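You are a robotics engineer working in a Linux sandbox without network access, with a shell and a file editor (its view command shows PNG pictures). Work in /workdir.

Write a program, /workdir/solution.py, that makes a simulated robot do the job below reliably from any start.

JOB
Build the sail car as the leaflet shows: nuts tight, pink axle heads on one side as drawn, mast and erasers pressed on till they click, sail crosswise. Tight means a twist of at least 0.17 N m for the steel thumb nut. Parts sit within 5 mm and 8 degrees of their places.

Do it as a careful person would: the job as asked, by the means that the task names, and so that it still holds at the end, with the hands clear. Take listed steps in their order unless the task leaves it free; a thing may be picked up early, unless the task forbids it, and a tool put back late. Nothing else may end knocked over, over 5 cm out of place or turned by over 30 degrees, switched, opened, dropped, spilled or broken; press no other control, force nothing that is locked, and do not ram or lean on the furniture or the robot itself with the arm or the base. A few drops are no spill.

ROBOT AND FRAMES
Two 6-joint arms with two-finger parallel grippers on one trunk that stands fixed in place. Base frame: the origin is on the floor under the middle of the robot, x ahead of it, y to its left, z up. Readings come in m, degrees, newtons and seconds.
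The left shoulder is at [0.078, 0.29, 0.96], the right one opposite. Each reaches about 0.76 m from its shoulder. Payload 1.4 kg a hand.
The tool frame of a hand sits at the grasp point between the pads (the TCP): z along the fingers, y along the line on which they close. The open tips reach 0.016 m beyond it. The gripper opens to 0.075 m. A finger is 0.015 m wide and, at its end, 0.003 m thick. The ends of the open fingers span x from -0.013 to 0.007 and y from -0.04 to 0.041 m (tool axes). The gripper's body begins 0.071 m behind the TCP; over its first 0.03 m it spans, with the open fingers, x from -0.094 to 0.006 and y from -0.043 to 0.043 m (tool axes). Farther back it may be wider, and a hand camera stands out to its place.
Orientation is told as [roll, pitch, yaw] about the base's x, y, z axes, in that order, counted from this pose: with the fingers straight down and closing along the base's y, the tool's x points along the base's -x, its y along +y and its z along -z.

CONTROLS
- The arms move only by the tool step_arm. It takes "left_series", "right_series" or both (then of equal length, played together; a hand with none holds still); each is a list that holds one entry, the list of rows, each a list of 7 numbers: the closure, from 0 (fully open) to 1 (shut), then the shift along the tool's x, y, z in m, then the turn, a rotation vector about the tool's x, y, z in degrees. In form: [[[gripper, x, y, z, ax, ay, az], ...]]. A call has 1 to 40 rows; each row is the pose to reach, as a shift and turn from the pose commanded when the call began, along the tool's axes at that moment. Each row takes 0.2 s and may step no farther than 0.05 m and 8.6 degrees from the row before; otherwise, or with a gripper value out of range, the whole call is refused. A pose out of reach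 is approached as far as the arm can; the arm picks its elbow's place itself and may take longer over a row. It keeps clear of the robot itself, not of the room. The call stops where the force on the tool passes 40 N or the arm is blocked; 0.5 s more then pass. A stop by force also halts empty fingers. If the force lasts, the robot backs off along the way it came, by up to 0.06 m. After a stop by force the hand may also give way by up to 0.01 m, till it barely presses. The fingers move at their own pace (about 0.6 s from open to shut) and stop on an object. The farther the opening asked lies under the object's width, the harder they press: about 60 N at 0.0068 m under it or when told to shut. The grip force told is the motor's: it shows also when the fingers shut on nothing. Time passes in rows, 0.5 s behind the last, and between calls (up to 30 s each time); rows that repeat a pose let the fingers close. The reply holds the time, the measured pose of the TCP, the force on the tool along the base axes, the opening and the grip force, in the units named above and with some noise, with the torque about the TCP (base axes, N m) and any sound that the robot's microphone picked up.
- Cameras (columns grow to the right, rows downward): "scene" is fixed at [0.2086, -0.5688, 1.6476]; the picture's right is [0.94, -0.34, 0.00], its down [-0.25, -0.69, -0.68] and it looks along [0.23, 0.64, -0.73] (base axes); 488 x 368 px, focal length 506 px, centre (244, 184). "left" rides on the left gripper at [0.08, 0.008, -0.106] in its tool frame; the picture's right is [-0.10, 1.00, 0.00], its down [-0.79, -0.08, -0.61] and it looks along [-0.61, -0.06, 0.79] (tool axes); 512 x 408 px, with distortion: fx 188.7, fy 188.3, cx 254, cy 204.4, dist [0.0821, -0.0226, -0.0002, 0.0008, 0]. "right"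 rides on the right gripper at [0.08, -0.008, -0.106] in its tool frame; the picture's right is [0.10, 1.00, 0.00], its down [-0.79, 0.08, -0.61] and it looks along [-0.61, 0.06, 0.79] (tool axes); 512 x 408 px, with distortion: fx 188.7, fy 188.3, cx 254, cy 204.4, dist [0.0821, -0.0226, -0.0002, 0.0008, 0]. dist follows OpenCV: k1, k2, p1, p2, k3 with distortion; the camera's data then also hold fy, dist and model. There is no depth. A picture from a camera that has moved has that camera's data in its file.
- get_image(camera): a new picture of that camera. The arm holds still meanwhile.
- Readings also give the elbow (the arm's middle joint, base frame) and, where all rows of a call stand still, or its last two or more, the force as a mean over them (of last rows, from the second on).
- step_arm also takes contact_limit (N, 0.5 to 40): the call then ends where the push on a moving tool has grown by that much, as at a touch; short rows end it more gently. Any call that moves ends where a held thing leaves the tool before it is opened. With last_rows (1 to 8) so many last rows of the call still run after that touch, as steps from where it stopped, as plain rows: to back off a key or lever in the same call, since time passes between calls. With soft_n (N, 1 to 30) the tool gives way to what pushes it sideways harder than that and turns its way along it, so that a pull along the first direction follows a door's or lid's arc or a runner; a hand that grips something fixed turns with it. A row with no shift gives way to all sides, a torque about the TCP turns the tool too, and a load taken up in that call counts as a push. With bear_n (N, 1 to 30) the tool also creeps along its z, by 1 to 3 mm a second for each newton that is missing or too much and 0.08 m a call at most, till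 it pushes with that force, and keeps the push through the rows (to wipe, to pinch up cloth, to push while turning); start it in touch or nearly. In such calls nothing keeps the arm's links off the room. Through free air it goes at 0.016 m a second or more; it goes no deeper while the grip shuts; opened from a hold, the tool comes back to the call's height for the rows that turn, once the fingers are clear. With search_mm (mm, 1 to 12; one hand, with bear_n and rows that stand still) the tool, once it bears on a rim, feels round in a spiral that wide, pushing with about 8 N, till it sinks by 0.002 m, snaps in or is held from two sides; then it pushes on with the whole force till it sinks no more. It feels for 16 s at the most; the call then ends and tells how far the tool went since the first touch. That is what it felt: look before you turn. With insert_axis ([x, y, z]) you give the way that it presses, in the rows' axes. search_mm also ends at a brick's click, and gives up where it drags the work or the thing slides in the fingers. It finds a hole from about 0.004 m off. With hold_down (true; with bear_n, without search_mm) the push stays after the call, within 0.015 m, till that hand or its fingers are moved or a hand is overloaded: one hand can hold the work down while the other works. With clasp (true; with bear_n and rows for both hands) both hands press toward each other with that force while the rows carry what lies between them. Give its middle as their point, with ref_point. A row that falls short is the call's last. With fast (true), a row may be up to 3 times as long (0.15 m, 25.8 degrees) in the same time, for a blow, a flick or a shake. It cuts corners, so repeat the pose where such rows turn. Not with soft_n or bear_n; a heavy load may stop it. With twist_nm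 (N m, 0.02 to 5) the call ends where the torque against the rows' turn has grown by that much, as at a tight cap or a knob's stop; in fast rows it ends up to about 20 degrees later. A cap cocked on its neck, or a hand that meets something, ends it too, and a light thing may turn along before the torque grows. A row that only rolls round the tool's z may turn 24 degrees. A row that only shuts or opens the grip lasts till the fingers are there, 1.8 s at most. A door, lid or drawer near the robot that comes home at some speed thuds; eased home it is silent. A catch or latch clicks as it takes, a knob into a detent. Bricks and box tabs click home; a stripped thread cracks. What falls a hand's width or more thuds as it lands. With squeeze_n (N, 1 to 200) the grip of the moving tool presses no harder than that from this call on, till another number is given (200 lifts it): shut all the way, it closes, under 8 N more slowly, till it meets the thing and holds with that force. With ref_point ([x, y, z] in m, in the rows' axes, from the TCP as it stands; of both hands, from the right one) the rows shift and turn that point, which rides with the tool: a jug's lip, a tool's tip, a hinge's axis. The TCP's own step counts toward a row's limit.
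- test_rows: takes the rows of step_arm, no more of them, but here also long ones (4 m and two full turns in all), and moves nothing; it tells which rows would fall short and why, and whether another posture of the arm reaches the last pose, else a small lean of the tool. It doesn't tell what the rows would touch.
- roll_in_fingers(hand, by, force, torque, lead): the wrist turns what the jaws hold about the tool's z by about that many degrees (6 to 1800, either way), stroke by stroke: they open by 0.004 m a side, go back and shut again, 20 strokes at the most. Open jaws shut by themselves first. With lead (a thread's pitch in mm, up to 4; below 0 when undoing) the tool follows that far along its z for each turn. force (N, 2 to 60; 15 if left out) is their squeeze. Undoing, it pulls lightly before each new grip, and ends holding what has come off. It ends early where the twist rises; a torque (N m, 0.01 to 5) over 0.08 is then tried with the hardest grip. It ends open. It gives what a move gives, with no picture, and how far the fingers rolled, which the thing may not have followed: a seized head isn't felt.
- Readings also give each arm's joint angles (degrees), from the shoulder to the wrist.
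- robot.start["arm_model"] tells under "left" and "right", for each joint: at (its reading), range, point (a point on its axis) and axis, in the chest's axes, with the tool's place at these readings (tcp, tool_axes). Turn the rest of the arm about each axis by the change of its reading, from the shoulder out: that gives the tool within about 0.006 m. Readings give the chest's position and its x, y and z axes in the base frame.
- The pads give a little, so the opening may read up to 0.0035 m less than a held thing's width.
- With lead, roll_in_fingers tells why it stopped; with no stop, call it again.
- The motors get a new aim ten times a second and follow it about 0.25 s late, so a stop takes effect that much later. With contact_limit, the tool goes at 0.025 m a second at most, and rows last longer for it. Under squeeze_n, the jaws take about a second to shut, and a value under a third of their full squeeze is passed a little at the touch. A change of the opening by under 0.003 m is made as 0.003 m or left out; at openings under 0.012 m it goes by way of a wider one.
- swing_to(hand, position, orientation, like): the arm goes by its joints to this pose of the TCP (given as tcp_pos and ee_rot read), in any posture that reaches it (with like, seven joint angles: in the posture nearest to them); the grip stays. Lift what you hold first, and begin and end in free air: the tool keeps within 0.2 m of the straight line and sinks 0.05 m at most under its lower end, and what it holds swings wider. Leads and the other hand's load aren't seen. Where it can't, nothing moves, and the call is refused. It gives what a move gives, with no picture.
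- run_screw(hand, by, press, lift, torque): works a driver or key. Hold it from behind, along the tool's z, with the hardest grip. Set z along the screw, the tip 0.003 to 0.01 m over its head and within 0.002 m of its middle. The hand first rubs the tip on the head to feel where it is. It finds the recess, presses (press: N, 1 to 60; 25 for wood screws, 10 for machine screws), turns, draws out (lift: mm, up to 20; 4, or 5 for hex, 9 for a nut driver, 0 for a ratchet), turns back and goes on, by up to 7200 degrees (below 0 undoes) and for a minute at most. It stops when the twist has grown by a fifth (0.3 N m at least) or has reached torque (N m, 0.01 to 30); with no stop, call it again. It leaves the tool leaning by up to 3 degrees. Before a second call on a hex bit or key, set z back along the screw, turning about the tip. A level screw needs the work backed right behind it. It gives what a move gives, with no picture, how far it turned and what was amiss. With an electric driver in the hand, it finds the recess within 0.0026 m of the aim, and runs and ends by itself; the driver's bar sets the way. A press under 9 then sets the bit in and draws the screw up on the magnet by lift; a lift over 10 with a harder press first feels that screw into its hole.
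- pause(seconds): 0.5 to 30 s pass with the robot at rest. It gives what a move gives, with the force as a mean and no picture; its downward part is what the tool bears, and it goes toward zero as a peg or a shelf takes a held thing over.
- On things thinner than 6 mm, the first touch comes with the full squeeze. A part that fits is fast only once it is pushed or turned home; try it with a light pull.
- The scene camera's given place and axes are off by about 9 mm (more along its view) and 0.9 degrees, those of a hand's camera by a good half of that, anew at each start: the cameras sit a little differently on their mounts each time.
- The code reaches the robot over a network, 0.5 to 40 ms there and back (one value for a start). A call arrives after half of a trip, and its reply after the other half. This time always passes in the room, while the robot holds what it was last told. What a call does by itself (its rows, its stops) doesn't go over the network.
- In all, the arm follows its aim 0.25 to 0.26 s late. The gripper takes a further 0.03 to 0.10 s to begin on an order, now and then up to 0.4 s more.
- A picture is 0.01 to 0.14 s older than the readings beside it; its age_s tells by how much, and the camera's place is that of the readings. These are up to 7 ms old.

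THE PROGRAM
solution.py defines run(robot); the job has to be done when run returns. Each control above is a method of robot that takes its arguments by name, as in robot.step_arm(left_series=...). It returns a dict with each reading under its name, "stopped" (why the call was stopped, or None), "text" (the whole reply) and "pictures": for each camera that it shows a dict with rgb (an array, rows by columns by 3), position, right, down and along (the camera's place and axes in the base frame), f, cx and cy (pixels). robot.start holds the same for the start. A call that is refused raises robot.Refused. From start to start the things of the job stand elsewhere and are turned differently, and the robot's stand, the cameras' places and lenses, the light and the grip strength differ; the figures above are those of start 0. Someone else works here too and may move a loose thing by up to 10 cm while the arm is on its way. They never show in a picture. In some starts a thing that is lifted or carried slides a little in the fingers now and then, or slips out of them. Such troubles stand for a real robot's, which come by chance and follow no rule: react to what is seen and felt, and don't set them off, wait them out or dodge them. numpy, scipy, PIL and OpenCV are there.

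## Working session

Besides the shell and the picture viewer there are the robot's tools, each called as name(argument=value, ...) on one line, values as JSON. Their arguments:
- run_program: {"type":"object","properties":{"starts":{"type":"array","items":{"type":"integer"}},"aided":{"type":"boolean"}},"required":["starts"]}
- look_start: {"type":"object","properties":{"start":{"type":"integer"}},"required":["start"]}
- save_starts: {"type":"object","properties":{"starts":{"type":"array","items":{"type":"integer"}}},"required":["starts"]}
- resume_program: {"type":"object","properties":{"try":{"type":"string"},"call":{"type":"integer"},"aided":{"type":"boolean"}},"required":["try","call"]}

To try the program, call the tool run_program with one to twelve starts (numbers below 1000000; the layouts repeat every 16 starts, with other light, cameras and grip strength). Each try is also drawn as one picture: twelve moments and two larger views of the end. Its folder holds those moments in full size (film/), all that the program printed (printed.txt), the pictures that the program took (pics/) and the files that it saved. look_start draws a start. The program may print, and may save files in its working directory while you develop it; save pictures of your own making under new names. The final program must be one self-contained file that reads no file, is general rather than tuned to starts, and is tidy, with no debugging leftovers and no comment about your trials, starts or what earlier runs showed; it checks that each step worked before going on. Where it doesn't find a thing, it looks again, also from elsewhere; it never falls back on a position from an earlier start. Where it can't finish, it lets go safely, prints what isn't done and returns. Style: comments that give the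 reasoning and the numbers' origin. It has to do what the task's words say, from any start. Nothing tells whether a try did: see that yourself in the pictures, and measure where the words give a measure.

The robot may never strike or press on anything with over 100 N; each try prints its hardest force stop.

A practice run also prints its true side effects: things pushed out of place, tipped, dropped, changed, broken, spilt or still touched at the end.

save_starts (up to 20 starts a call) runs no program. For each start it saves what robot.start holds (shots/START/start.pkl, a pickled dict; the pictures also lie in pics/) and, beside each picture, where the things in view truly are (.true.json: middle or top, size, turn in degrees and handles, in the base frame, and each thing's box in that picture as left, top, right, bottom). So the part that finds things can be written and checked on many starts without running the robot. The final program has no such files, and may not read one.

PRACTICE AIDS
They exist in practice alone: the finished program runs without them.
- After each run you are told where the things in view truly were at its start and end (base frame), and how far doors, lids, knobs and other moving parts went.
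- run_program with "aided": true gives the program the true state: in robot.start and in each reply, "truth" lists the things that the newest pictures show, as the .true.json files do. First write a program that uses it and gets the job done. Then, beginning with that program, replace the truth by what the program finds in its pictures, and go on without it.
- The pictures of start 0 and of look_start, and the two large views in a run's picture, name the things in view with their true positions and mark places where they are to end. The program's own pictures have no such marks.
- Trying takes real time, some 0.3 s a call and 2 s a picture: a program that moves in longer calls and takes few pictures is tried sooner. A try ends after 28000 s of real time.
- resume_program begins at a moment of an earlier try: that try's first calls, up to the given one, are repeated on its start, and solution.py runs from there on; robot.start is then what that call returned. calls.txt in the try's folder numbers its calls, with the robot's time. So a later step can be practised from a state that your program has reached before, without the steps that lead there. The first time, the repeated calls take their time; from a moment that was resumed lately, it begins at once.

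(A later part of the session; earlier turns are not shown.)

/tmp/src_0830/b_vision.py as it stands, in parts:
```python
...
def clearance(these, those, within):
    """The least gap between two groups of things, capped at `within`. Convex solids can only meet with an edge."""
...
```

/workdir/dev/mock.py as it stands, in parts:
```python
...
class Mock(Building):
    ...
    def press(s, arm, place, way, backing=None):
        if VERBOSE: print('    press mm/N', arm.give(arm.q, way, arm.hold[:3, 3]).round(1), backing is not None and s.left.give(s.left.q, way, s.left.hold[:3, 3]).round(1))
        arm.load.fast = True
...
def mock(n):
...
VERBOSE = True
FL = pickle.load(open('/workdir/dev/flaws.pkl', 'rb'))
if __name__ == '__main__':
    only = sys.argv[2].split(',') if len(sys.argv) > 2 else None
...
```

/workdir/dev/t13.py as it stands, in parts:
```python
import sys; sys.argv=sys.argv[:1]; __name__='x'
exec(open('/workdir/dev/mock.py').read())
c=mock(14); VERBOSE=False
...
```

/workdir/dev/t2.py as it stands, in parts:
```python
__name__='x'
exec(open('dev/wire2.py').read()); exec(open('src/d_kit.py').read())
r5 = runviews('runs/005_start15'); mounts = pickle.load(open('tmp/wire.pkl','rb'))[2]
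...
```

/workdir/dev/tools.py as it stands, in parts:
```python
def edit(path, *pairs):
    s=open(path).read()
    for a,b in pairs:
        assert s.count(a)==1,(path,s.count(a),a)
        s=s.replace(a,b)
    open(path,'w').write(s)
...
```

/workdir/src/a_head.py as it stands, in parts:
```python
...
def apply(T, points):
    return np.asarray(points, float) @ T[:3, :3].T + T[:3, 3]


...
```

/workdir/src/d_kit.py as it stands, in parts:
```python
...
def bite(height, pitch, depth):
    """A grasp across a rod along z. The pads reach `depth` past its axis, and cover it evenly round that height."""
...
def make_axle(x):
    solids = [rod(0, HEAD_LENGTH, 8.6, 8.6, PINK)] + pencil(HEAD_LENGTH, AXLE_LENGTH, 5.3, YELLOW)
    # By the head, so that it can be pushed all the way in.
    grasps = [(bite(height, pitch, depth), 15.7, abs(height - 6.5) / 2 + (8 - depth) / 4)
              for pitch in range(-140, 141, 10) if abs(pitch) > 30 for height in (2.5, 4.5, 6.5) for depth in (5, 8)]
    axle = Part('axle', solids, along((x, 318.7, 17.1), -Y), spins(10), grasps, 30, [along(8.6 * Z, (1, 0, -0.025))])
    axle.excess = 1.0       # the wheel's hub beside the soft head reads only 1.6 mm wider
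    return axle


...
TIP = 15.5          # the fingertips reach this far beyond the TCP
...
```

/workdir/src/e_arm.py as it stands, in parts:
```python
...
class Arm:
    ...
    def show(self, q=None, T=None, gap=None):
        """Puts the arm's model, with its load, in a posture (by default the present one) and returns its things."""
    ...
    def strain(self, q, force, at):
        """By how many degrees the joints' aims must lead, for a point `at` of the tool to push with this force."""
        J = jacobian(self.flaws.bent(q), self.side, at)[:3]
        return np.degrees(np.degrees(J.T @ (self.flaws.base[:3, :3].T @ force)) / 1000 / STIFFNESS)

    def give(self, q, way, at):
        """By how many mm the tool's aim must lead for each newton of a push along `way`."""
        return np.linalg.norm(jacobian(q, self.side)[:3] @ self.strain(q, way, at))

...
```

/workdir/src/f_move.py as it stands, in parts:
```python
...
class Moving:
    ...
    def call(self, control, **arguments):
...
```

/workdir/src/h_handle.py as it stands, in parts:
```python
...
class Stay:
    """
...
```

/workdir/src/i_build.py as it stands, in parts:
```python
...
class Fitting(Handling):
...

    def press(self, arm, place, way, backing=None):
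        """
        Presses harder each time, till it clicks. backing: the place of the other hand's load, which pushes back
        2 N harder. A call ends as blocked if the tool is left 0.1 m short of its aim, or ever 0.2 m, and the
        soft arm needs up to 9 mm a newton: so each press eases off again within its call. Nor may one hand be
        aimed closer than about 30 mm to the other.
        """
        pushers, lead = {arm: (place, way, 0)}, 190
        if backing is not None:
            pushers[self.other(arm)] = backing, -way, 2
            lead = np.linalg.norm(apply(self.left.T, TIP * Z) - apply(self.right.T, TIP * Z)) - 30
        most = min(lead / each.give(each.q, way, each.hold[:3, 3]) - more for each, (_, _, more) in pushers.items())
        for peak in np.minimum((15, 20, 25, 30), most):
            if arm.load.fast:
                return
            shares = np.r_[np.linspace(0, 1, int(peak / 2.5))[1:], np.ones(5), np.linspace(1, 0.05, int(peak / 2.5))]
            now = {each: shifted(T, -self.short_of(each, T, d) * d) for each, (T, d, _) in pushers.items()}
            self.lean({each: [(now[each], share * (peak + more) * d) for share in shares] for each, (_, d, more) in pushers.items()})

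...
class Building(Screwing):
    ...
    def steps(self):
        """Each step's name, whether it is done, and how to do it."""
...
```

```bash
cd /workdir && cat > /tmp/d1.py <<'E'
import sys; n=int(sys.argv[1]); which=sys.argv[2]; sys.argv=['x']
src=open('/workdir/dev/mock.py').read().replace("if __name__ == '__main__':","if False:")
exec(src)
c=mock(n); VERBOSE=False
orig=Stay.check
log=[]
def chk(self, like, g, things):
    was=self.checked[like,g]
    orig(self, like, g, things)
    if not was and self.part.name=='axle' and ON:
        arm=self.arm; th=[*things,*self.task[3]]
        arm.show(self.q[-2, like, g], self.tools[-2, like, g], self.part.widths[g])
        a=sorted((round(clearance(arm.fingers,[t],4),1),t.name) for t in th)[:2]
        arm.show(self.q[-2, like, g], self.tools[-2, like, g], self.part.widths[g]+8)
        b=sorted((round(clearance(arm.fingers,[t],4),1),t.name) for t in th)[:2]
        d=sorted((round(clearance([arm.palm]+arm.links,[t],20),1),t.name) for t in th)[:1]
        print('g',g,'z',np.round(self.tools[-2,like,g][:3,2],2),'y',np.round(self.tools[-2,like,g][:3,1],2),'ease %.1f cost %.1f'%(self.ease[like,g],self.cost[like,g]),a,b,d)
Stay.check=chk
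ON=False
for name, done, step in c.steps():
    ON = which in name and 'hub' in name; VERBOSE=ON
    if not done and 'nut' not in name:
        try: step()
        except Trouble as t: print('FAIL',t)
    if ON: break
E
timeout 300 python /tmp/d1.py 16 rear | cut -c1-230 | head -50
```

```text
    hub eraser right cost 11.1 src z[-0.    0.77 -0.64] dst z[ 0.41  0.77 -0.49] at [-58. -61.  26.] q[ 37.  40. 130. -49.  68. -59.] g [11.  0. 26.]
g 11 z [-0.   -0.64 -0.77] y [-1.    0.    0.01] ease 3.8 cost inf [(np.float64(-1.4), 'wheel'), (4, 'axle')] [(np.float64(-0.4), 'wheel'), (4, 'axle')] [(np.float64(13.8), 'board')]
g 9 z [-0.   -0.64 -0.77] y [-1.    0.    0.01] ease 3.8 cost inf [(np.float64(-1.3), 'wheel'), (4, 'axle')] [(np.float64(1.6), 'wheel'), (4, 'axle')] [(np.float64(12.9), 'board')]
g 83 z [ 0.15  0.5  -0.85] y [0.99 0.   0.17] ease 5.0 cost inf [(np.float64(-5.9), 'wheel'), (np.float64(-5.5), 'wheel')] [(np.float64(-5.8), 'wheel'), (np.float64(-5.5), 'wheel')] [(np.float64(-7.3), 'palm')]
g 17 z [ 0.29 -0.5  -0.82] y [-0.94 -0.   -0.34] ease 5.3 cost inf [(np.float64(-2.8), 'wheel'), (4, 'axle')] [(np.float64(-2.8), 'wheel'), (4, 'axle')] [(np.float64(18.8), 'board')]
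g 17 z [-0.15 -0.5  -0.85] y [-0.98  0.    0.18] ease 5.3 cost inf [(np.float64(-2.8), 'wheel'), (4, 'axle')] [(np.float64(-2.8), 'wheel'), (4, 'axle')] [(20, 'axle')]
g 10 z [-0.   -0.64 -0.77] y [-1.    0.    0.01] ease 4.0 cost inf [(np.float64(-3.9), 'wheel'), (4, 'axle')] [(np.float64(-3.9), 'wheel'), (4, 'axle')] [(np.float64(16.5), 'board')]
g 83 z [ 0.43  0.5  -0.75] y [0.87 0.   0.5 ] ease 5.1 cost inf [(np.float64(-5.9), 'wheel'), (np.float64(-5.5), 'wheel')] [(np.float64(-7.3), 'chassis'), (np.float64(-5.8), 'wheel')] [(np.float64(-18.6), 'finger')]
g 17 z [ 0.15 -0.5  -0.85] y [-0.99 -0.   -0.17] ease 5.3 cost inf [(np.float64(-2.8), 'wheel'), (4, 'axle')] [(np.float64(-2.8), 'wheel'), (4, 'axle')] [(20, 'axle')]
g 81 z [ 0.15  0.5  -0.85] y [0.99 0.   0.17] ease 5.0 cost inf [(np.float64(-6.0), 'wheel'), (np.float64(-5.6), 'wheel')] [(np.float64(-6.0), 'wheel'), (np.float64(-5.6), 'wheel')] [(np.float64(-6.3), 'palm')]
g 17 z [-0.3  -0.5  -0.81] y [-0.94  0.    0.35] ease 5.5 cost inf [(np.float64(-2.8), 'wheel'), (4, 'axle')] [(np.float64(-2.8), 'wheel'), (4, 'axle')] [(np.float64(16.5), 'board')]
g 17 z [ 0.43 -0.5  -0.75] y [-0.87 -0.   -0.5 ] ease 5.3 cost inf [(np.float64(-2.8), 'wheel'), (4, 'axle')] [(np.float64(-2.8), 'wheel'), (4, 'axle')] [(np.float64(14.8), 'board')]
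g 82 z [ 0.43  0.5  -0.75] y [0.87 0.   0.5 ] ease 5.3 cost inf [(np.float64(-5.6), 'wheel'), (np.float64(-5.1), 'wheel')] [(np.float64(-5.1), 'chassis'), (np.float64(-4.8), 'wheel')] [(np.float64(-16.3), 'finger')]
g 7 z [-0.   -0.64 -0.77] y [-1.    0.    0.01] ease 3.8 cost inf [(np.float64(-1.3), 'wheel'), (4, 'axle')] [(np.float64(2.6), 'wheel'), (4, 'axle')] [(np.float64(12.4), 'board')]
g 89 z [ 0.32  0.34 -0.88] y [0.94 0.   0.34] ease 6.5 cost inf [(np.float64(-5.6), 'wheel'), (np.float64(-2.6), 'deck')] [(np.float64(-5.3), 'wheel'), (np.float64(-2.8), 'deck')] [(np.float64(9.0), 'finger')]
g 89 z [-0.01  0.34 -0.94] y [ 1.   -0.   -0.01] ease 6.5 cost inf [(np.float64(-5.6), 'wheel'), (np.float64(0.2), 'deck')] [(np.float64(-5.3), 'wheel'), (np.float64(0.2), 'deck')] [(np.float64(12.8), 'wheel')]
g 82 z [ 0.15  0.5  -0.85] y [0.99 0.   0.17] ease 5.2 cost inf [(np.float64(-5.6), 'wheel'), (np.float64(-5.0), 'wheel')] [(np.float64(-4.8), 'wheel'), (np.float64(-4.3), 'wheel')] [(np.float64(-3.1), 'palm')]
g 89 z [ 0.6   0.34 -0.72] y [0.77 0.   0.64] ease 6.7 cost inf [(np.float64(-5.7), 'wheel'), (np.float64(-3.2), 'deck')] [(np.float64(-5.3), 'wheel'), (np.float64(-4.8), 'chassis')] [(np.float64(4.0), 'finger')]
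g 23 z [ 0.6  -0.34 -0.72] y [-0.77 -0.   -0.64] ease 6.7 cost inf [(np.float64(-1.9), 'wheel'), (4, 'axle')] [(np.float64(-1.9), 'wheel'), (4, 'axle')] [(20, 'axle')]
g 23 z [-0.01 -0.34 -0.94] y [-1.    0.    0.01] ease 6.7 cost inf [(np.float64(-1.9), 'wheel'), (4, 'axle')] [(np.float64(-1.9), 'wheel'), (4, 'axle')] [(20, 'axle')]
g 15 z [ 0.15 -0.5  -0.85] y [-0.99 -0.   -0.17] ease 5.3 cost inf [(np.float64(-1.4), 'wheel'), (4, 'axle')] [(np.float64(-0.8), 'wheel'), (4, 'axle')] [(20, 'axle')]
g 15 z [-0.15 -0.5  -0.85] y [-0.98  0.    0.18] ease 5.3 cost inf [(np.float64(-1.4), 'wheel'), (4, 'axle')] [(np.float64(-0.8), 'wheel'), (4, 'axle')] [(20, 'axle')]
g 16 z [ 0.43 -0.5  -0.75] y [-0.87 -0.   -0.5 ] ease 5.5 cost inf [(np.float64(-1.8), 'wheel'), (4, 'axle')] [(np.float64(-1.8), 'wheel'), (4, 'axle')] [(np.float64(15.9), 'board')]
g 8 z [-0.   -0.64 -0.77] y [-1.    0.    0.01] ease 4.0 cost inf [(np.float64(-1.9), 'wheel'), (4, 'axle')] [(np.float64(-1.9), 'wheel'), (4, 'axle')] [(np.float64(15.9), 'board')]
g 131 z [ 0.32 -0.77 -0.56] y [0.87 0.   0.5 ] ease 6.9 cost inf [(np.float64(-1.4), 'wheel'), (4, 'axle')] [(np.float64(2.3), 'wheel'), (4, 'axle')] [(np.float64(18.5), 'board')]
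g 81 z [ 0.43  0.5  -0.75] y [0.87 0.   0.5 ] ease 5.1 cost inf [(np.float64(-6.0), 'wheel'), (np.float64(-5.6), 'wheel')] [(np.float64(-6.2), 'chassis'), (np.float64(-6.0), 'wheel')] [(np.float64(-16.9), 'finger')]
g 131 z [ 0.11 -0.77 -0.63] y [0.99 0.   0.17] ease 6.9 cost inf [(np.float64(-1.3), 'wheel'), (4, 'axle')] [(np.float64(2.3), 'wheel'), (4, 'axle')] [(np.float64(19.5), 'board')]
g 131 z [-0.12 -0.77 -0.63] y [ 0.98 -0.   -0.18] ease 7.0 cost inf [(np.float64(-1.3), 'wheel'), (4, 'axle')] [(np.float64(2.3), 'wheel'), (4, 'axle')] [(np.float64(12.2), 'board')]
g 23 z [ 0.32 -0.34 -0.88] y [-0.94 -0.   -0.34] ease 6.7 cost inf [(np.float64(-1.9), 'wheel'), (4, 'axle')] [(np.float64(-1.9), 'wheel'), (4, 'axle')] [(20, 'axle')]
g 16 z [ 0.15 -0.5  -0.85] y [-0.99 -0.   -0.17] ease 5.5 cost inf [(np.float64(-1.8), 'wheel'), (4, 'axle')] [(np.float64(-1.8), 'wheel'), (4, 'axle')] [(20, 'axle')]
g 16 z [-0.15 -0.5  -0.85] y [-0.98  0.    0.18] ease 5.5 cost inf [(np.float64(-1.8), 'wheel'), (4, 'axle')] [(np.float64(-1.8), 'wheel'), (4, 'axle')] [(20, 'axle')]
g 79 z [ 0.15  0.5  -0.85] y [0.99 0.   0.17] ease 5.0 cost inf [(np.float64(-5.6), 'wheel'), (np.float64(-5.6), 'wheel')] [(np.float64(-5.6), 'wheel'), (np.float64(-4.2), 'wheel')] [(np.float64(-5.1), 'palm')]
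g 87 z [-0.01  0.34 -0.94] y [ 1.   -0.   -0.01] ease 6.5 cost inf [(np.float64(-5.6), 'wheel'), (np.float64(1.2), 'deck')] [(np.float64(-5.6), 'wheel'), (np.float64(1.2), 'deck')] [(np.float64(14.2), 'wheel')]
g 87 z [ 0.32  0.34 -0.88] y [0.94 0.   0.34] ease 6.5 cost inf [(np.float64(-5.6), 'wheel'), (np.float64(-1.3), 'deck')] [(np.float64(-5.6), 'wheel'), (np.float64(-2.2), 'deck')] [(np.float64(9.9), 'finger')]
g 15 z [ 0.43 -0.5  -0.75] y [-0.87 -0.   -0.5 ] ease 5.3 cost inf [(np.float64(-1.6), 'wheel'), (4, 'axle')] [(np.float64(-0.8), 'wheel'), (4, 'axle')] [(np.float64(13.7), 'board')]
g 131 z [ 0.41 -0.77 -0.49] y [0.77 0.   0.64] ease 6.9 cost inf [(np.float64(-1.5), 'wheel'), (4, 'axle')] [(np.float64(2.2), 'wheel'), (4, 'axle')] [(np.float64(17.6), 'board')]
g 87 z [ 0.6   0.34 -0.72] y [0.77 0.   0.64] ease 6.7 cost inf [(np.float64(-5.6), 'wheel'), (np.float64(-3.2), 'deck')] [(np.float64(-5.6), 'wheel'), (np.float64(-4.1), 'chassis')] [(np.float64(5.7), 'finger')]
g 21 z [ 0.6  -0.34 -0.72] y [-0.77 -0.   -0.64] ease 6.7 cost inf [(np.float64(-1.8), 'wheel'), (4, 'axle')] [(np.float64(0.1), 'wheel'), (4, 'axle')] [(20, 'axle')]
g 21 z [-0.01 -0.34 -0.94] y [-1.    0.    0.01] ease 6.7 cost inf [(np.float64(-1.4), 'wheel'), (4, 'axle')] [(np.float64(0.1), 'wheel'), (4, 'axle')] [(20, 'axle')]
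g 80 z [ 0.43  0.5  -0.75] y [0.87 0.   0.5 ] ease 5.4 cost inf [(np.float64(-5.6), 'wheel'), (np.float64(-5.1), 'wheel')] [(np.float64(-5.6), 'wheel'), (np.float64(-4.7), 'chassis')] [(np.float64(-16.2), 'finger')]
g 95 z [ 0.49  0.17 -0.86] y [0.87 0.   0.5 ] ease 7.8 cost inf [(np.float64(-4.9), 'wheel'), (np.float64(0.2), 'deck')] [(np.float64(-4.9), 'wheel'), (np.float64(-0.4), 'deck')] [(20, 'axle')]
g 10 z [ 0.26 -0.64 -0.72] y [-0.94 -0.   -0.34] ease 4.0 cost inf [(np.float64(-3.9), 'wheel'), (4, 'axle')] [(np.float64(-3.9), 'wheel'), (4, 'axle')] [(np.float64(9.7), 'board')]
g 131 z [-0.22 -0.77 -0.6 ] y [ 0.94 -0.   -0.35] ease 7.3 cost inf [(np.float64(-1.3), 'wheel'), (4, 'axle')] [(np.float64(2.3), 'wheel'), (4, 'axle')] [(np.float64(13.3), 'board')]
g 6 z [-0.   -0.64 -0.77] y [-1.    0.    0.01] ease 4.0 cost inf [(np.float64(-0.9), 'wheel'), (4, 'axle')] [(np.float64(0.1), 'wheel'), (4, 'axle')] [(np.float64(15.9), 'board')]
g 131 z [ 0.22 -0.77 -0.61] y [0.94 0.   0.34] ease 6.9 cost inf [(np.float64(-1.3), 'wheel'), (4, 'axle')] [(np.float64(2.3), 'wheel'), (4, 'axle')] [(np.float64(19.6), 'board')]
g 131 z [-0.   -0.77 -0.64] y [ 1.   -0.   -0.01] ease 6.9 cost inf [(np.float64(-1.1), 'wheel'), (4, 'axle')] [(np.float64(2.3), 'wheel'), (4, 'axle')] [(np.float64(15.9), 'board')]
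g 95 z [ 0.75  0.17 -0.64] y [0.65 0.   0.76] ease 8.0 cost inf [(np.float64(-4.9), 'wheel'), (np.float64(-2.0), 'chassis')] [(np.float64(-4.9), 'wheel'), (np.float64(-2.3), 'chassis')] [(np.float64(16.0), 'nut')]
g 23 z [-0.33 -0.34 -0.88] y [-0.94  0.    0.35] ease 7.5 cost inf [(np.float64(-1.9), 'wheel'), (4, 'axle')] [(np.float64(-1.9), 'wheel'), (4, 'axle')] [(20, 'axle')]
g 29 z [-0.18 -0.17 -0.97] y [-0.98  0.    0.18] ease 8.0 cost inf [(np.float64(-1.3), 'wheel'), (4, 'axle')] [(np.float64(0.2), 'wheel'), (4, 'axle')] [(20, 'axle')]
g 29 z [ 0.17 -0.17 -0.97] y [-0.99 -0.   -0.17] ease 8.1 cost inf [(np.float64(-1.3), 'wheel'), (4, 'axle')] [(np.float64(0.2), 'wheel'), (4, 'axle')] [(20, 'axle')]
```

```bash
cd /workdir && python - <<'E'
exec(open('dev/tools.py').read())
edit('src/d_kit.py',("""    # By the head, so that it can be pushed all the way in.
    grasps = [(bite(height, pitch, depth), 15.7, abs(height - 6.5) / 2 + (8 - depth) / 4)
              for pitch in range(-140, 141, 10) if abs(pitch) > 30 for height in (2.5, 4.5, 6.5) for depth in (5, 8)]""",
"""    # By the head's outer end, so that the pads stay clear of the wheel's hub when it is all the way in.
    grasps = [(bite(height, pitch, depth), 15.7, (5 - height) / 3 + (8 - depth) / 4)
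              for pitch in range(-140, 141, 10) if abs(pitch) > 30 for height in (-2.5, 0, 2.5, 5) for depth in (5, 8)]"""))
edit('src/i_build.py',("""    def press(self, arm, place, way, backing=None):
        \"\"\"
        Presses harder each time, till it clicks. backing: the place of the other hand's load, which pushes back
        2 N harder. A call ends as blocked if the tool is left 0.1 m short of its aim, or ever 0.2 m, and the
        soft arm needs up to 9 mm a newton: so each press eases off again within its call. Nor may one hand be
        aimed closer than about 30 mm to the other.
        \"\"\"
        pushers, lead = {arm: (place, way, 0)}, 190
        if backing is not None:
            pushers[self.other(arm)] = backing, -way, 2
            lead = np.linalg.norm(apply(self.left.T, TIP * Z) - apply(self.right.T, TIP * Z)) - 30
        most = min(lead / each.give(each.q, way, each.hold[:3, 3]) - more for each, (_, _, more) in pushers.items())
""","""    def strongest(self, arm, way):
        \"\"\"
        The hardest push that the robot allows. The soft arm has to be aimed up to 9 mm a newton beyond what it
        presses; but an aim may lie neither 0.2 m from the tool nor within about 35 mm of the other arm.
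        \"\"\"
        other, at = self.other(arm), arm.hold[:3, 3]
        for force in np.arange(min(190 / arm.give(arm.q, way, at), 32), 10, -1):
            arm.show(arm.q + arm.strain(arm.q, force * way, at))
            if clearance(arm.hand + arm.links, other.hand + other.links, 35) >= 35:
                break
        arm.show()
        return force

    def press(self, arm, place, way, backing=None):
        \"\"\"
        Presses harder each time, till it clicks. backing: the place of the other hand's load, which pushes back
        2 N harder. A call that ends 0.1 m short of its aim counts as blocked, so each press eases off in its call.
        \"\"\"
        pushers = {arm: (place, way, 0)}
        if backing is not None:
            pushers[self.other(arm)] = backing, -way, 2
        most = min(self.strongest(each, d) - more for each, (_, d, more) in pushers.items())
"""))
edit('dev/mock.py',("backing is not None and s.left.give(s.left.q, way, s.left.hold[:3, 3]).round(1))","backing is not None and s.left.give(s.left.q, way, s.left.hold[:3, 3]).round(1), 'N', s.strongest(arm, way).round(1), backing is not None and s.strongest(s.left, -way).round(1))"))
E
(timeout 560 python dev/mock.py "range(16,24)" hub,axle > /tmp/m1.txt 2>&1 &  timeout 560 python dev/mock.py "range(24,32)" hub,axle > /tmp/m2.txt 2>&1; wait); grep -h "LAYOUT\|FAIL\|mm/N\|total" /tmp/m1.txt /tmp/m2.txt; head -12 /tmp/m1.txt | cut -c1-200
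```

```text
LAYOUT 16 0 (0.498, 0.095)
    press mm/N 6.2 3.2 N 25.7 32
    press mm/N 6.3 4.3 N 30.1 26
total cpu 17 sim 581
LAYOUT 17 1 (0.498, 0.045)
    press mm/N 5.6 3.4 N 29 32
    press mm/N 6.0 4.6 N 31.7 28
total cpu 33 sim 577
LAYOUT 18 2 (0.498, 0.095)
    press mm/N 6.2 3.2 N 25.7 32
    press mm/N 6.3 4.4 N 30.2 26
total cpu 49 sim 571
LAYOUT 19 3 (0.498, 0.095)
    press mm/N 6.2 3.3 N 25.7 32
    press mm/N 6.4 4.5 N 21.8 21
total cpu 66 sim 560
LAYOUT 20 4 (0.498, -0.005)
    press mm/N 4.1 3.7 N 32 32
    press mm/N 5.6 4.7 N 32 30
total cpu 79 sim 553
LAYOUT 21 5 (0.448, 0.045)
    press mm/N 3.8 3.0 N 32 32
    press mm/N 5.5 4.0 N 32 32
total cpu 93 sim 546
LAYOUT 22 6 (0.448, 0.095)
    press mm/N 6.2 2.9 N 23.6 32
    press mm/N 6.0 3.9 N 22.5 26
total cpu 110 sim 560
LAYOUT 23 7 (0.498, 0.045)
    press mm/N 4.1 3.3 N 32 32
    press mm/N 6.0 4.5 N 31.9 28
total cpu 126 sim 578
LAYOUT 24 8 (0.448, -0.005)
    press mm/N 3.4 3.3 N 32 32
    press mm/N 5.0 4.2 N 32 32
total cpu 14 sim 528
LAYOUT 25 9 (0.498, 0.045)
    press mm/N 5.6 3.3 N 29 32
    press mm/N 5.9 4.5 N 32 28
  FAIL the mast eraser no way to take the mast eraser to its place
total cpu 33 sim 535
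LAYOUT 26 10 (0.498, 0.045)
    press mm/N 4.0 3.4 N 32 32
    press mm/N 5.9 4.5 N 32 28
total cpu 47 sim 554
LAYOUT 27 11 (0.498, -0.005)
    press mm/N 3.8 3.7 N 32 32
    press mm/N 5.6 4.8 N 32 30
total cpu 59 sim 546
LAYOUT 28 12 (0.498, 0.095)
    press mm/N 6.2 3.3 N 25.6 32
    press mm/N 6.3 4.5 N 30.1 26
total cpu 78 sim 569
LAYOUT 29 13 (0.448, 0.095)
    press mm/N 6.2 2.9 N 23.6 32
    press mm/N 6.0 3.9 N 22.5 26
total cpu 108 sim 583
LAYOUT 30 14 (0.448, 0.145)
    press mm/N 6.7 2.9 N 22.2 32
    press mm/N 6.4 3.8 N 21.6 26
total cpu 125 sim 528
LAYOUT 31 15 (0.448, 0.095)
    press mm/N 6.2 2.9 N 23.4 32
    press mm/N 6.1 3.9 N 22.0 26
total cpu 146 sim 527
LAYOUT 16 0 (0.498, 0.095)
    axle left cost 1.2 src z[-0.34  0.17 -0.93] dst z[-0.2   0.   -0.98] at [-140.  330.    9.] q[-18.  46.  94.  55.  93. -18.] g [-11.   0.   5.]
    axle left cost 4.3 src z[ 0.48  0.   -0.88] dst z[-0.15 -0.5  -0.85] at [-58.  71.  26.] q[ 12.  44.  90.  53.  58. -77.] g [-12.   0.  -2.]
    wheel right cost 0.4 src z[ 0.33  0.   -0.94] dst z[ 0.33  0.   -0.94] at [-58. -48.  26.] q[ 44.  55.  63.  47. 103.  44.] g [ 1. 30.  0.]
  the rear axle cpu 3.2 sim 61
    axle left cost 8.3 src z[ 0.49 -0.17 -0.85] dst z[ 0.75 -0.17 -0.63] at [58. 71. 26.] q[ 10.  43. 123. -33.  87.  96.] g [8. 0. 2.]
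    wheel right cost 7.4 src z[ 0.64  0.   -0.77] dst z[ 0.64  0.   -0.77] at [ 58. -48.  26.] q[ 40.  62.  55.  29. 115.  35.] g [-3. 29.  0.]
  the front axle cpu 1.1 sim 44
    hub eraser right cost 11.1 src z[-0.    0.77 -0.64] dst z[ 0.41  0.77 -0.49] at [-58. -61.  26.] q[ 37.  40. 130. -49.  68. -59.] g [11.  0. 26.]
    axle left cost 15.3 src z[-0.   -0.64 -0.77] dst z[-0.   -0.64 -0.77] at [-58.  71.  26.] q[ -2.  47. 105.  35.  50.  87.] g [ 7. -0. -6.]
    press mm/N 6.2 3.2 N 25.7 32
  the rear hub eraser cpu 0.9 sim 35
```

```bash
cd /workdir && grep -h "LAYOUT\|axle left\|axle right\|eraser right" /tmp/m1.txt /tmp/m2.txt | sed 's/  */ /g' | cut -c1-170
```

```text
LAYOUT 16 0 (0.498, 0.095)
 axle left cost 1.2 src z[-0.34 0.17 -0.93] dst z[-0.2 0. -0.98] at [-140. 330. 9.] q[-18. 46. 94. 55. 93. -18.] g [-11. 0. 5.]
 axle left cost 4.3 src z[ 0.48 0. -0.88] dst z[-0.15 -0.5 -0.85] at [-58. 71. 26.] q[ 12. 44. 90. 53. 58. -77.] g [-12. 0. -2.]
 axle left cost 8.3 src z[ 0.49 -0.17 -0.85] dst z[ 0.75 -0.17 -0.63] at [58. 71. 26.] q[ 10. 43. 123. -33. 87. 96.] g [8. 0. 2.]
 hub eraser right cost 11.1 src z[-0. 0.77 -0.64] dst z[ 0.41 0.77 -0.49] at [-58. -61. 26.] q[ 37. 40. 130. -49. 68. -59.] g [11. 0. 26.]
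 axle left cost 15.3 src z[-0. -0.64 -0.77] dst z[-0. -0.64 -0.77] at [-58. 71. 26.] q[ -2. 47. 105. 35. 50. 87.] g [ 7. -0. -6.]
 hub eraser right cost 12.8 src z[-0. 0.5 -0.87] dst z[ 0.43 0.5 -0.75] at [ 58. -61. 26.] q[ 24. 54. 90. -4. 74. 113.] g [-12. 0. 20.]
 axle left cost 15.7 src z[ 0. -0.64 -0.77] dst z[ 0. -0.64 -0.77] at [58. 71. 26.] q[-2. 68. 59. 57. 50. 88.] g [ 7. -0. -6.]
LAYOUT 17 1 (0.498, 0.045)
 axle left cost 1.2 src z[-0. 0.17 -0.98] dst z[-0.2 0. -0.98] at [-140. 330. 9.] q[-10. 44. 97. 50. 95. -15.] g [-11. 0. 5.]
 axle left cost 4.0 src z[ 0.48 0. -0.88] dst z[-0.15 -0.5 -0.85] at [-58. 71. 26.] q[ 19. 46. 85. 47. 61. -72.] g [-12. 0. -2.]
 axle left cost 5.4 src z[ 0.3 -0.5 -0.81] dst z[ 0.15 -0.5 -0.85] at [58. 71. 26.] q[ 17. 53. 74. 34. 67. -76.] g [-9. 0. -2.]
 hub eraser right cost 11.5 src z[-0. 0.77 -0.64] dst z[ 0.41 0.77 -0.49] at [-58. -61. 26.] q[ 31. 37. 137. -53. 65. -63.] g [11. 0. 26.]
 axle left cost 15.3 src z[-0. -0.64 -0.77] dst z[-0. -0.64 -0.77] at [-58. 71. 26.] q[ 7. 46. 106. 24. 53. 94.] g [ 7. -0. -6.]
 hub eraser right cost 11.3 src z[-0. 0.5 -0.87] dst z[ 0.43 0.5 -0.75] at [ 58. -61. 26.] q[ 20. 51. 96. -7. 72. 109.] g [-12. 0. 20.]
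 axle left cost 15.5 src z[ 0. -0.64 -0.77] dst z[ 0. -0.64 -0.77] at [58. 71. 26.] q[ 5. 67. 61. 48. 53. 92.] g [ 7. -0. -6.]
LAYOUT 18 2 (0.498, 0.095)
 axle left cost 1.2 src z[-0.34 0.17 -0.93] dst z[-0.2 0. -0.98] at [-140. 330. 9.] q[-19. 46. 94. 53. 93. -18.] g [-11. 0. 5.]
 axle left cost 4.3 src z[ 0.48 0. -0.88] dst z[-0.15 -0.5 -0.85] at [-58. 71. 26.] q[ 12. 44. 89. 52. 58. -77.] g [-12. 0. -2.]
 axle left cost 8.3 src z[ 0.49 -0.17 -0.85] dst z[ 0.75 -0.17 -0.63] at [58. 71. 26.] q[ 9. 43. 123. -35. 87. 96.] g [8. 0. 2.]
 hub eraser right cost 11.1 src z[-0. 0.77 -0.64] dst z[ 0.41 0.77 -0.49] at [-58. -61. 26.] q[ 37. 39. 131. -49. 68. -60.] g [11. 0. 26.]
 axle left cost 15.3 src z[-0. -0.64 -0.77] dst z[-0. -0.64 -0.77] at [-58. 71. 26.] q[ -2. 47. 105. 33. 49. 87.] g [ 7. -0. -6.]
 hub eraser right cost 12.2 src z[-0. 0.5 -0.87] dst z[ 0.43 0.5 -0.75] at [ 58. -61. 26.] q[ 24. 54. 91. -4. 73. 112.] g [-12. 0. 20.]
 axle left cost 15.7 src z[ 0. -0.64 -0.77] dst z[ 0. -0.64 -0.77] at [58. 71. 26.] q[-2. 68. 59. 56. 49. 88.] g [ 7. -0. -6.]
LAYOUT 19 3 (0.498, 0.095)
 axle left cost 1.3 src z[-0.34 0.17 -0.93] dst z[-0.2 0. -0.98] at [-140. 330. 9.] q[-18. 46. 93. 52. 94. -23.] g [-11. 0. 5.]
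 axle left cost 5.2 src z[ 0.48 0. -0.88] dst z[-0. -0.5 -0.87] at [-58. 71. 26.] q[ 13. 36. 102. 34. 61. -80.] g [-12. 0. -2.]
 axle left cost 8.2 src z[ 0.49 -0.17 -0.85] dst z[ 0.75 -0.17 -0.63] at [58. 71. 26.] q[ 10. 44. 122. -37. 88. 91.] g [8. 0. 2.]
 hub eraser right cost 11.0 src z[-0. 0.77 -0.64] dst z[ 0.41 0.77 -0.49] at [-58. -61. 26.] q[ 36. 40. 130. -49. 68. -56.] g [11. 0. 26.]
 axle left cost 15.2 src z[-0. -0.64 -0.77] dst z[-0. -0.64 -0.77] at [-58. 71. 26.] q[ -2. 47. 104. 31. 51. 82.] g [ 7. -0. -6.]
 hub eraser right cost 13.1 src z[-0. 0.77 -0.64] dst z[ 0.11 0.77 -0.63] at [ 58. -61. 26.] q[ 24. 59. 70. 18. 49. -53.] g [13. 0. 26.]
 axle left cost 15.8 src z[ 0. -0.64 -0.77] dst z[ 0. -0.64 -0.77] at [58. 71. 26.] q[-2. 69. 58. 54. 51. 83.] g [ 7. -0. -6.]
LAYOUT 20 4 (0.498, -0.005)
 axle left cost 4.2 src z[-0.15 -0.5 -0.85] dst z[ 0.3 -0.5 -0.81] at [-58. 71. 26.] q[ 30. 31. 118. -1. 75. -60.] g [-9. 0. -2.]
 axle left cost 4.3 src z[ 0.3 -0.5 -0.81] dst z[ 0.3 -0.5 -0.81] at [58. 71. 26.] q[ 23. 49. 84. 17. 71. -66.] g [-9. 0. -2.]
 hub eraser right cost 10.8 src z[-0. 0.5 -0.87] dst z[-0.3 0.5 -0.81] at [-58. -61. 26.] q[ 12. 56. 79. 57. 57. 103.] g [-12. 0. 20.]
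 axle left cost 17.6 src z[ 0.01 -0.64 -0.77] dst z[ 0.01 -0.64 -0.77] at [-58. 71. 26.] q[ 13. 46. 106. 18. 53. 107.] g [ 7. -0. -6.]
 hub eraser right cost 10.1 src z[-0. 0.5 -0.87] dst z[ 0.43 0.5 -0.75] at [ 58. -61. 26.] q[ 12. 49. 99. -5. 67. 101.] g [-12. 0. 20.]
 axle left cost 16.2 src z[ 0. -0.64 -0.77] dst z[ 0. -0.64 -0.77] at [58. 71. 26.] q[ 10. 67. 61. 44. 52. 104.] g [ 7. -0. -6.]
LAYOUT 21 5 (0.448, 0.045)
 axle left cost 4.8 src z[-0.3 -0.5 -0.81] dst z[-0.15 -0.5 -0.85] at [-58. 71. 26.] q[ 20. 37. 102. 37. 56. -63.] g [-9. 0. -2.]
 axle left cost 4.9 src z[ 0.15 -0.5 -0.85] dst z[ 0.43 -0.5 -0.75] at [58. 71. 26.] q[ 21. 35. 117. -12. 70. -68.] g [-9. 0. -2.]
 hub eraser right cost 10.7 src z[-0. 0.64 -0.77] dst z[-0. 0.64 -0.77] at [-58. -61. 26.] q[ 21. 39. 119. 3. 53. 114.] g [-11. 0. 18.]
 axle left cost 15.8 src z[-0. -0.64 -0.77] dst z[-0. -0.64 -0.77] at [-58. 71. 26.] q[ 6. 39. 120. 14. 48. 101.] g [ 7. -0. -6.]
 hub eraser right cost 10.7 src z[-0. 0.5 -0.87] dst z[ 0.43 0.5 -0.75] at [ 58. -61. 26.] q[ 21. 44. 111. -15. 72. 106.] g [-12. 0. 20.]
 axle left cost 15.6 src z[ 0.01 -0.64 -0.77] dst z[ 0.01 -0.64 -0.77] at [58. 71. 26.] q[ 5. 56. 84. 34. 48. 99.] g [ 7. -0. -6.]
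LAYOUT 22 6 (0.448, 0.095)
 axle left cost 1.2 src z[-0.34 0.17 -0.93] dst z[-0.17 -0.1 -0.98] at [-99. 260. 9.] q[-16. 41. 102. 47. 83. 14.] g [-11. 0. 5.]
 axle left cost 4.3 src z[ 0.41 0.24 -0.88] dst z[-0.3 -0.5 -0.81] at [-58. 71. 26.] q[ 11. 44. 91. 56. 53. -77.] g [-12. 0. -2.]
 axle left cost 5.3 src z[ 0.34 -0.17 -0.93] dst z[ 0.75 -0.17 -0.63] at [58. 71. 26.] q[ 10. 39. 135. -46. 85. 96.] g [8. 0. 2.]
 hub eraser right cost 10.9 src z[-0. 0.77 -0.64] dst z[ 0.41 0.77 -0.49] at [-58. -61. 26.] q[ 43. 36. 141. -54. 75. -55.] g [11. 0. 26.]
 axle left cost 15.3 src z[-0.01 -0.64 -0.77] dst z[-0.01 -0.64 -0.77] at [-58. 71. 26.] q[ -4. 40. 118. 23. 46. 86.] g [ 7. -0. -6.]
 hub eraser right cost 13.0 src z[-0. 0.77 -0.64] dst z[ 0.11 0.77 -0.63] at [ 58. -61. 26.] q[ 28. 48. 90. 8. 53. -53.] g [13. 0. 26.]
 axle left cost 15.5 src z[-0. -0.64 -0.77] dst z[-0. -0.64 -0.77] at [58. 71. 26.] q[-3. 58. 81. 42. 46. 87.] g [ 7. -0. -6.]
LAYOUT 23 7 (0.498, 0.045)
 axle left cost 1.1 src z[ 0.17 0.17 -0.97] dst z[-0.2 0. -0.98] at [-140. 330. 9.] q[-12. 44. 98. 51. 90. -11.] g [-11. 0. 5.]
 axle left cost 4.1 src z[ 0.48 0. -0.88] dst z[-0.15 -0.5 -0.85] at [-58. 71. 26.] q[ 18. 46. 86. 49. 56. -69.] g [-12. 0. -2.]
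 axle left cost 5.4 src z[ 0.3 -0.5 -0.81] dst z[ 0.56 -0.5 -0.66] at [58. 71. 26.] q[ 19. 41. 113. -20. 71. -74.] g [-9. 0. -2.]
 hub eraser right cost 10.4 src z[-0. 0.64 -0.77] dst z[-0. 0.64 -0.77] at [-58. -61. 26.] q[ 19. 46. 104. 13. 54. 111.] g [-11. 0. 18.]
 axle left cost 15.5 src z[-0. -0.64 -0.77] dst z[-0. -0.64 -0.77] at [-58. 71. 26.] q[ 5. 46. 106. 25. 48. 97.] g [ 7. -0. -6.]
 hub eraser right cost 10.5 src z[-0. 0.5 -0.87] dst z[ 0.43 0.5 -0.75] at [ 58. -61. 26.] q[ 19. 51. 96. -6. 72. 105.] g [-12. 0. 20.]
 axle left cost 15.7 src z[ 0. -0.64 -0.77] dst z[ 0. -0.64 -0.77] at [58. 71. 26.] q[ 4. 67. 61. 49. 48. 96.] g [ 7. -0. -6.]
LAYOUT 24 8 (0.448, -0.005)
 axle left cost 4.4 src z[-0.3 -0.5 -0.81] dst z[ 0.15 -0.5 -0.85] at [-58. 71. 26.] q[ 32. 28. 120. 8. 71. -59.] g [-9. 0. -2.]
 axle left cost 4.8 src z[ 0.15 -0.5 -0.85] dst z[ 0.56 -0.5 -0.66] at [58. 71. 26.] q[ 29. 38. 120. -26. 82. -71.] g [-9. 0. -2.]
 hub eraser right cost 8.8 src z[-0. 0.64 -0.77] dst z[-0. 0.64 -0.77] at [-58. -61. 26.] q[ 13. 38. 121. 10. 51. 106.] g [-11. 0. 18.]
 axle left cost 17.4 src z[ 0.01 -0.64 -0.77] dst z[ 0.01 -0.64 -0.77] at [-58. 71. 26.] q[ 15. 39. 121. 9. 53. 106.] g [ 7. -0. -6.]
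 hub eraser right cost 10.2 src z[-0. 0.5 -0.87] dst z[ 0.43 0.5 -0.75] at [ 58. -61. 26.] q[ 14. 42. 115. -13. 67. 102.] g [-12. 0. 20.]
 axle left cost 15.7 src z[ 0.01 -0.64 -0.77] dst z[ 0.01 -0.64 -0.77] at [58. 71. 26.] q[ 11. 56. 84. 31. 52. 101.] g [ 7. -0. -6.]
LAYOUT 25 9 (0.498, 0.045)
 axle left cost 1.1 src z[-0. 0.17 -0.98] dst z[-0.2 0. -0.98] at [-140. 330. 9.] q[-11. 44. 97. 54. 92. -12.] g [-11. 0. 5.]
 axle left cost 4.1 src z[ 0.48 0. -0.88] dst z[-0.15 -0.5 -0.85] at [-58. 71. 26.] q[ 19. 46. 86. 52. 58. -70.] g [-12. 0. -2.]
 axle left cost 5.0 src z[ 0.3 -0.5 -0.81] dst z[ 0.15 -0.5 -0.85] at [58. 71. 26.] q[ 16. 53. 74. 38. 64. -73.] g [-9. 0. -2.]
 hub eraser right cost 11.6 src z[-0. 0.77 -0.64] dst z[ 0.41 0.77 -0.49] at [-58. -61. 26.] q[ 30. 36. 137. -51. 62. -63.] g [11. 0. 26.]
 axle left cost 15.3 src z[-0. -0.64 -0.77] dst z[-0. -0.64 -0.77] at [-58. 71. 26.] q[ 6. 46. 106. 28. 50. 96.] g [ 7. -0. -6.]
 hub eraser right cost 11.2 src z[-0. 0.5 -0.87] dst z[ 0.43 0.5 -0.75] at [ 58. -61. 26.] q[ 19. 51. 96. -5. 70. 109.] g [-12. 0. 20.]
 axle left cost 15.6 src z[ 0. -0.64 -0.77] dst z[ 0. -0.64 -0.77] at [58. 71. 26.] q[ 4. 67. 61. 52. 50. 94.] g [ 7. -0. -6.]
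LAYOUT 26 10 (0.498, 0.045)
 axle left cost 5.3 src z[-0.15 -0.5 -0.85] dst z[-0.15 -0.5 -0.85] at [-58. 71. 26.] q[ 18. 46. 85. 48. 56. -67.] g [-9. 0. -2.]
 axle left cost 5.2 src z[ 0.3 -0.5 -0.81] dst z[ 0.56 -0.5 -0.66] at [58. 71. 26.] q[ 19. 42. 112. -20. 71. -73.] g [-9. 0. -2.]
 hub eraser right cost 11.3 src z[-0. 0.64 -0.77] dst z[-0. 0.64 -0.77] at [-58. -61. 26.] q[ 18. 46. 105. 17. 52. 114.] g [-11. 0. 18.]
 axle left cost 15.6 src z[-0. -0.64 -0.77] dst z[-0. -0.64 -0.77] at [-58. 71. 26.] q[ 5. 46. 106. 25. 48. 99.] g [ 7. -0. -6.]
 hub eraser right cost 11.0 src z[-0. 0.5 -0.87] dst z[ 0.43 0.5 -0.75] at [ 58. -61. 26.] q[ 18. 51. 96. -3. 70. 107.] g [-12. 0. 20.]
 axle left cost 15.8 src z[ 0. -0.64 -0.77] dst z[ 0. -0.64 -0.77] at [58. 71. 26.] q[ 4. 67. 60. 49. 48. 97.] g [ 7. -0. -6.]
LAYOUT 27 11 (0.498, -0.005)
 axle left cost 4.7 src z[-0.3 -0.5 -0.81] dst z[-0.3 -0.5 -0.81] at [-58. 71. 26.] q[ 25. 59. 64. 63. 57. -65.] g [-9. 0. -2.]
 axle left cost 4.4 src z[ 0.3 -0.5 -0.81] dst z[ 0.3 -0.5 -0.81] at [58. 71. 26.] q[ 25. 49. 85. 16. 72. -69.] g [-9. 0. -2.]
 hub eraser right cost 11.3 src z[-0. 0.64 -0.77] dst z[-0. 0.64 -0.77] at [-58. -61. 26.] q[ 12. 45. 106. 17. 53. 106.] g [-11. 0. 18.]
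 axle left cost 16.2 src z[-0.01 -0.64 -0.77] dst z[-0.01 -0.64 -0.77] at [-58. 71. 26.] q[ 15. 46. 106. 18. 54. 105.] g [ 7. -0. -6.]
 hub eraser right cost 10.3 src z[-0. 0.5 -0.87] dst z[ 0.43 0.5 -0.75] at [ 58. -61. 26.] q[ 13. 49. 99. -6. 69. 103.] g [-12. 0. 20.]
 axle left cost 15.7 src z[ 0. -0.64 -0.77] dst z[ 0. -0.64 -0.77] at [58. 71. 26.] q[ 12. 67. 61. 43. 53. 101.] g [ 7. -0. -6.]
LAYOUT 28 12 (0.498, 0.095)
 axle left cost 1.2 src z[ 0.49 0.17 -0.85] dst z[-0.2 0. -0.98] at [-140. 330. 9.] q[-18. 45. 93. 53. 95. -17.] g [-11. 0. 5.]
 axle left cost 4.2 src z[ 0.48 0. -0.88] dst z[-0.15 -0.5 -0.85] at [-58. 71. 26.] q[ 12. 44. 88. 51. 60. -76.] g [-12. 0. -2.]
 axle left cost 8.3 src z[ 0.49 -0.17 -0.85] dst z[ 0.75 -0.17 -0.63] at [58. 71. 26.] q[ 10. 43. 122. -35. 89. 97.] g [8. 0. 2.]
 hub eraser right cost 11.1 src z[-0. 0.77 -0.64] dst z[ 0.41 0.77 -0.49] at [-58. -61. 26.] q[ 37. 40. 130. -49. 69. -61.] g [11. 0. 26.]
 axle left cost 15.1 src z[-0.01 -0.64 -0.77] dst z[-0.01 -0.64 -0.77] at [-58. 71. 26.] q[ -2. 46. 104. 33. 52. 88.] g [ 7. -0. -6.]
 hub eraser right cost 11.9 src z[-0. 0.5 -0.87] dst z[ 0.43 0.5 -0.75] at [ 58. -61. 26.] q[ 24. 54. 90. -4. 74. 111.] g [-12. 0. 20.]
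 axle left cost 15.7 src z[ 0. -0.64 -0.77] dst z[ 0. -0.64 -0.77] at [58. 71. 26.] q[-1. 68. 58. 55. 52. 89.] g [ 7. -0. -6.]
LAYOUT 29 13 (0.448, 0.095)
 axle left cost 1.3 src z[-0.17 -0.17 -0.97] dst z[-0. -0.15 -0.99] at [-130. 170. 9.] q[ -7. 21. 137. 23. 78. 83.] g [11. 0. 5.]
 axle left cost 4.8 src z[-0. -0.48 -0.88] dst z[-0.3 -0.5 -0.81] at [-58. 71. 26.] q[ 12. 44. 91. 56. 53. -76.] g [-12. 0. -2.]
 axle left cost 5.3 src z[ 0.34 -0.17 -0.93] dst z[ 0.75 -0.17 -0.63] at [58. 71. 26.] q[ 10. 38. 135. -45. 85. 97.] g [8. 0. 2.]
 hub eraser right cost 10.9 src z[-0. 0.77 -0.64] dst z[ 0.41 0.77 -0.49] at [-58. -61. 26.] q[ 43. 36. 141. -54. 75. -55.] g [11. 0. 26.]
 axle left cost 15.4 src z[-0. -0.64 -0.77] dst z[-0. -0.64 -0.77] at [-58. 71. 26.] q[ -3. 39. 119. 23. 46. 87.] g [ 7. -0. -6.]
 hub eraser right cost 13.0 src z[-0. 0.77 -0.64] dst z[ 0.11 0.77 -0.63] at [ 58. -61. 26.] q[ 27. 48. 90. 8. 53. -53.] g [13. 0. 26.]
 axle left cost 15.5 src z[-0. -0.64 -0.77] dst z[-0. -0.64 -0.77] at [58. 71. 26.] q[-3. 57. 81. 42. 46. 87.] g [ 7. -0. -6.]
LAYOUT 30 14 (0.448, 0.145)
 axle left cost 1.5 src z[-0.16 0.34 -0.93] dst z[-0.37 0. -0.93] at [-140. 330. 9.] q[-26. 50. 92. 62. 99. -25.] g [-11. 0. 7.]
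 axle left cost 5.9 src z[ 0.48 0. -0.88] dst z[-0.15 -0.5 -0.85] at [-58. 71. 26.] q[ 6. 35. 107. 49. 59. -84.] g [-12. 0. -2.]
 axle left cost 8.3 src z[ 0.34 -0.17 -0.93] dst z[ 0.75 -0.17 -0.63] at [58. 71. 26.] q[ 2. 38. 138. -41. 81. 91.] g [8. 0. 2.]
 hub eraser right cost 10.9 src z[-0. 0.77 -0.64] dst z[ 0.41 0.77 -0.49] at [-58. -61. 26.] q[ 48. 40. 131. -52. 78. -53.] g [11. 0. 26.]
 axle left cost 15.2 src z[-0. -0.64 -0.77] dst z[-0. -0.64 -0.77] at [-58. 71. 26.] q[-11. 42. 116. 36. 50. 76.] g [ 7. -0. -6.]
 hub eraser right cost 12.9 src z[-0. 0.77 -0.64] dst z[ 0.11 0.77 -0.63] at [ 58. -61. 26.] q[ 32. 53. 81. 6. 53. -48.] g [13. 0. 26.]
 axle left cost 15.0 src z[ 0. -0.64 -0.77] dst z[ 0. -0.64 -0.77] at [58. 71. 26.] q[-8. 59. 78. 53. 50. 79.] g [ 7. -0. -6.]
LAYOUT 31 15 (0.448, 0.095)
 axle left cost 1.0 src z[-0. -0.17 -0.98] dst z[ 0. 0.15 -0.99] at [-130. -50. 9.] q[ 52. 46. 92. 49. 98. -42.] g [11. 0. 5.]
 axle left cost 5.4 src z[ 0. 0.15 -0.99] dst z[ 0.63 -0.17 -0.75] at [-58. 71. 26.] q[ 16. 22. 157. -40. 93. 98.] g [11. 0. -0.]
 axle left cost 5.3 src z[ 0.34 -0.17 -0.93] dst z[ 0.75 -0.17 -0.63] at [58. 71. 26.] q[ 12. 38. 135. -45. 91. 93.] g [8. 0. 2.]
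 hub eraser right cost 10.9 src z[-0. 0.77 -0.64] dst z[ 0.41 0.77 -0.49] at [-58. -61. 26.] q[ 43. 36. 140. -58. 75. -56.] g [11. 0. 26.]
 axle left cost 15.3 src z[-0. -0.64 -0.77] dst z[-0. -0.64 -0.77] at [-58. 71. 26.] q[ -1. 39. 119. 23. 53. 83.] g [ 7. -0. -6.]
 hub eraser right cost 13.0 src z[-0. 0.77 -0.64] dst z[ 0.11 0.77 -0.63] at [ 58. -61. 26.] q[ 28. 49. 89. 4. 53. -53.] g [13. 0. 26.]
 axle left cost 15.2 src z[-0. -0.64 -0.77] dst z[-0. -0.64 -0.77] at [58. 71. 26.] q[-1. 57. 81. 43. 53. 84.] g [ 7. -0. -6.]
```

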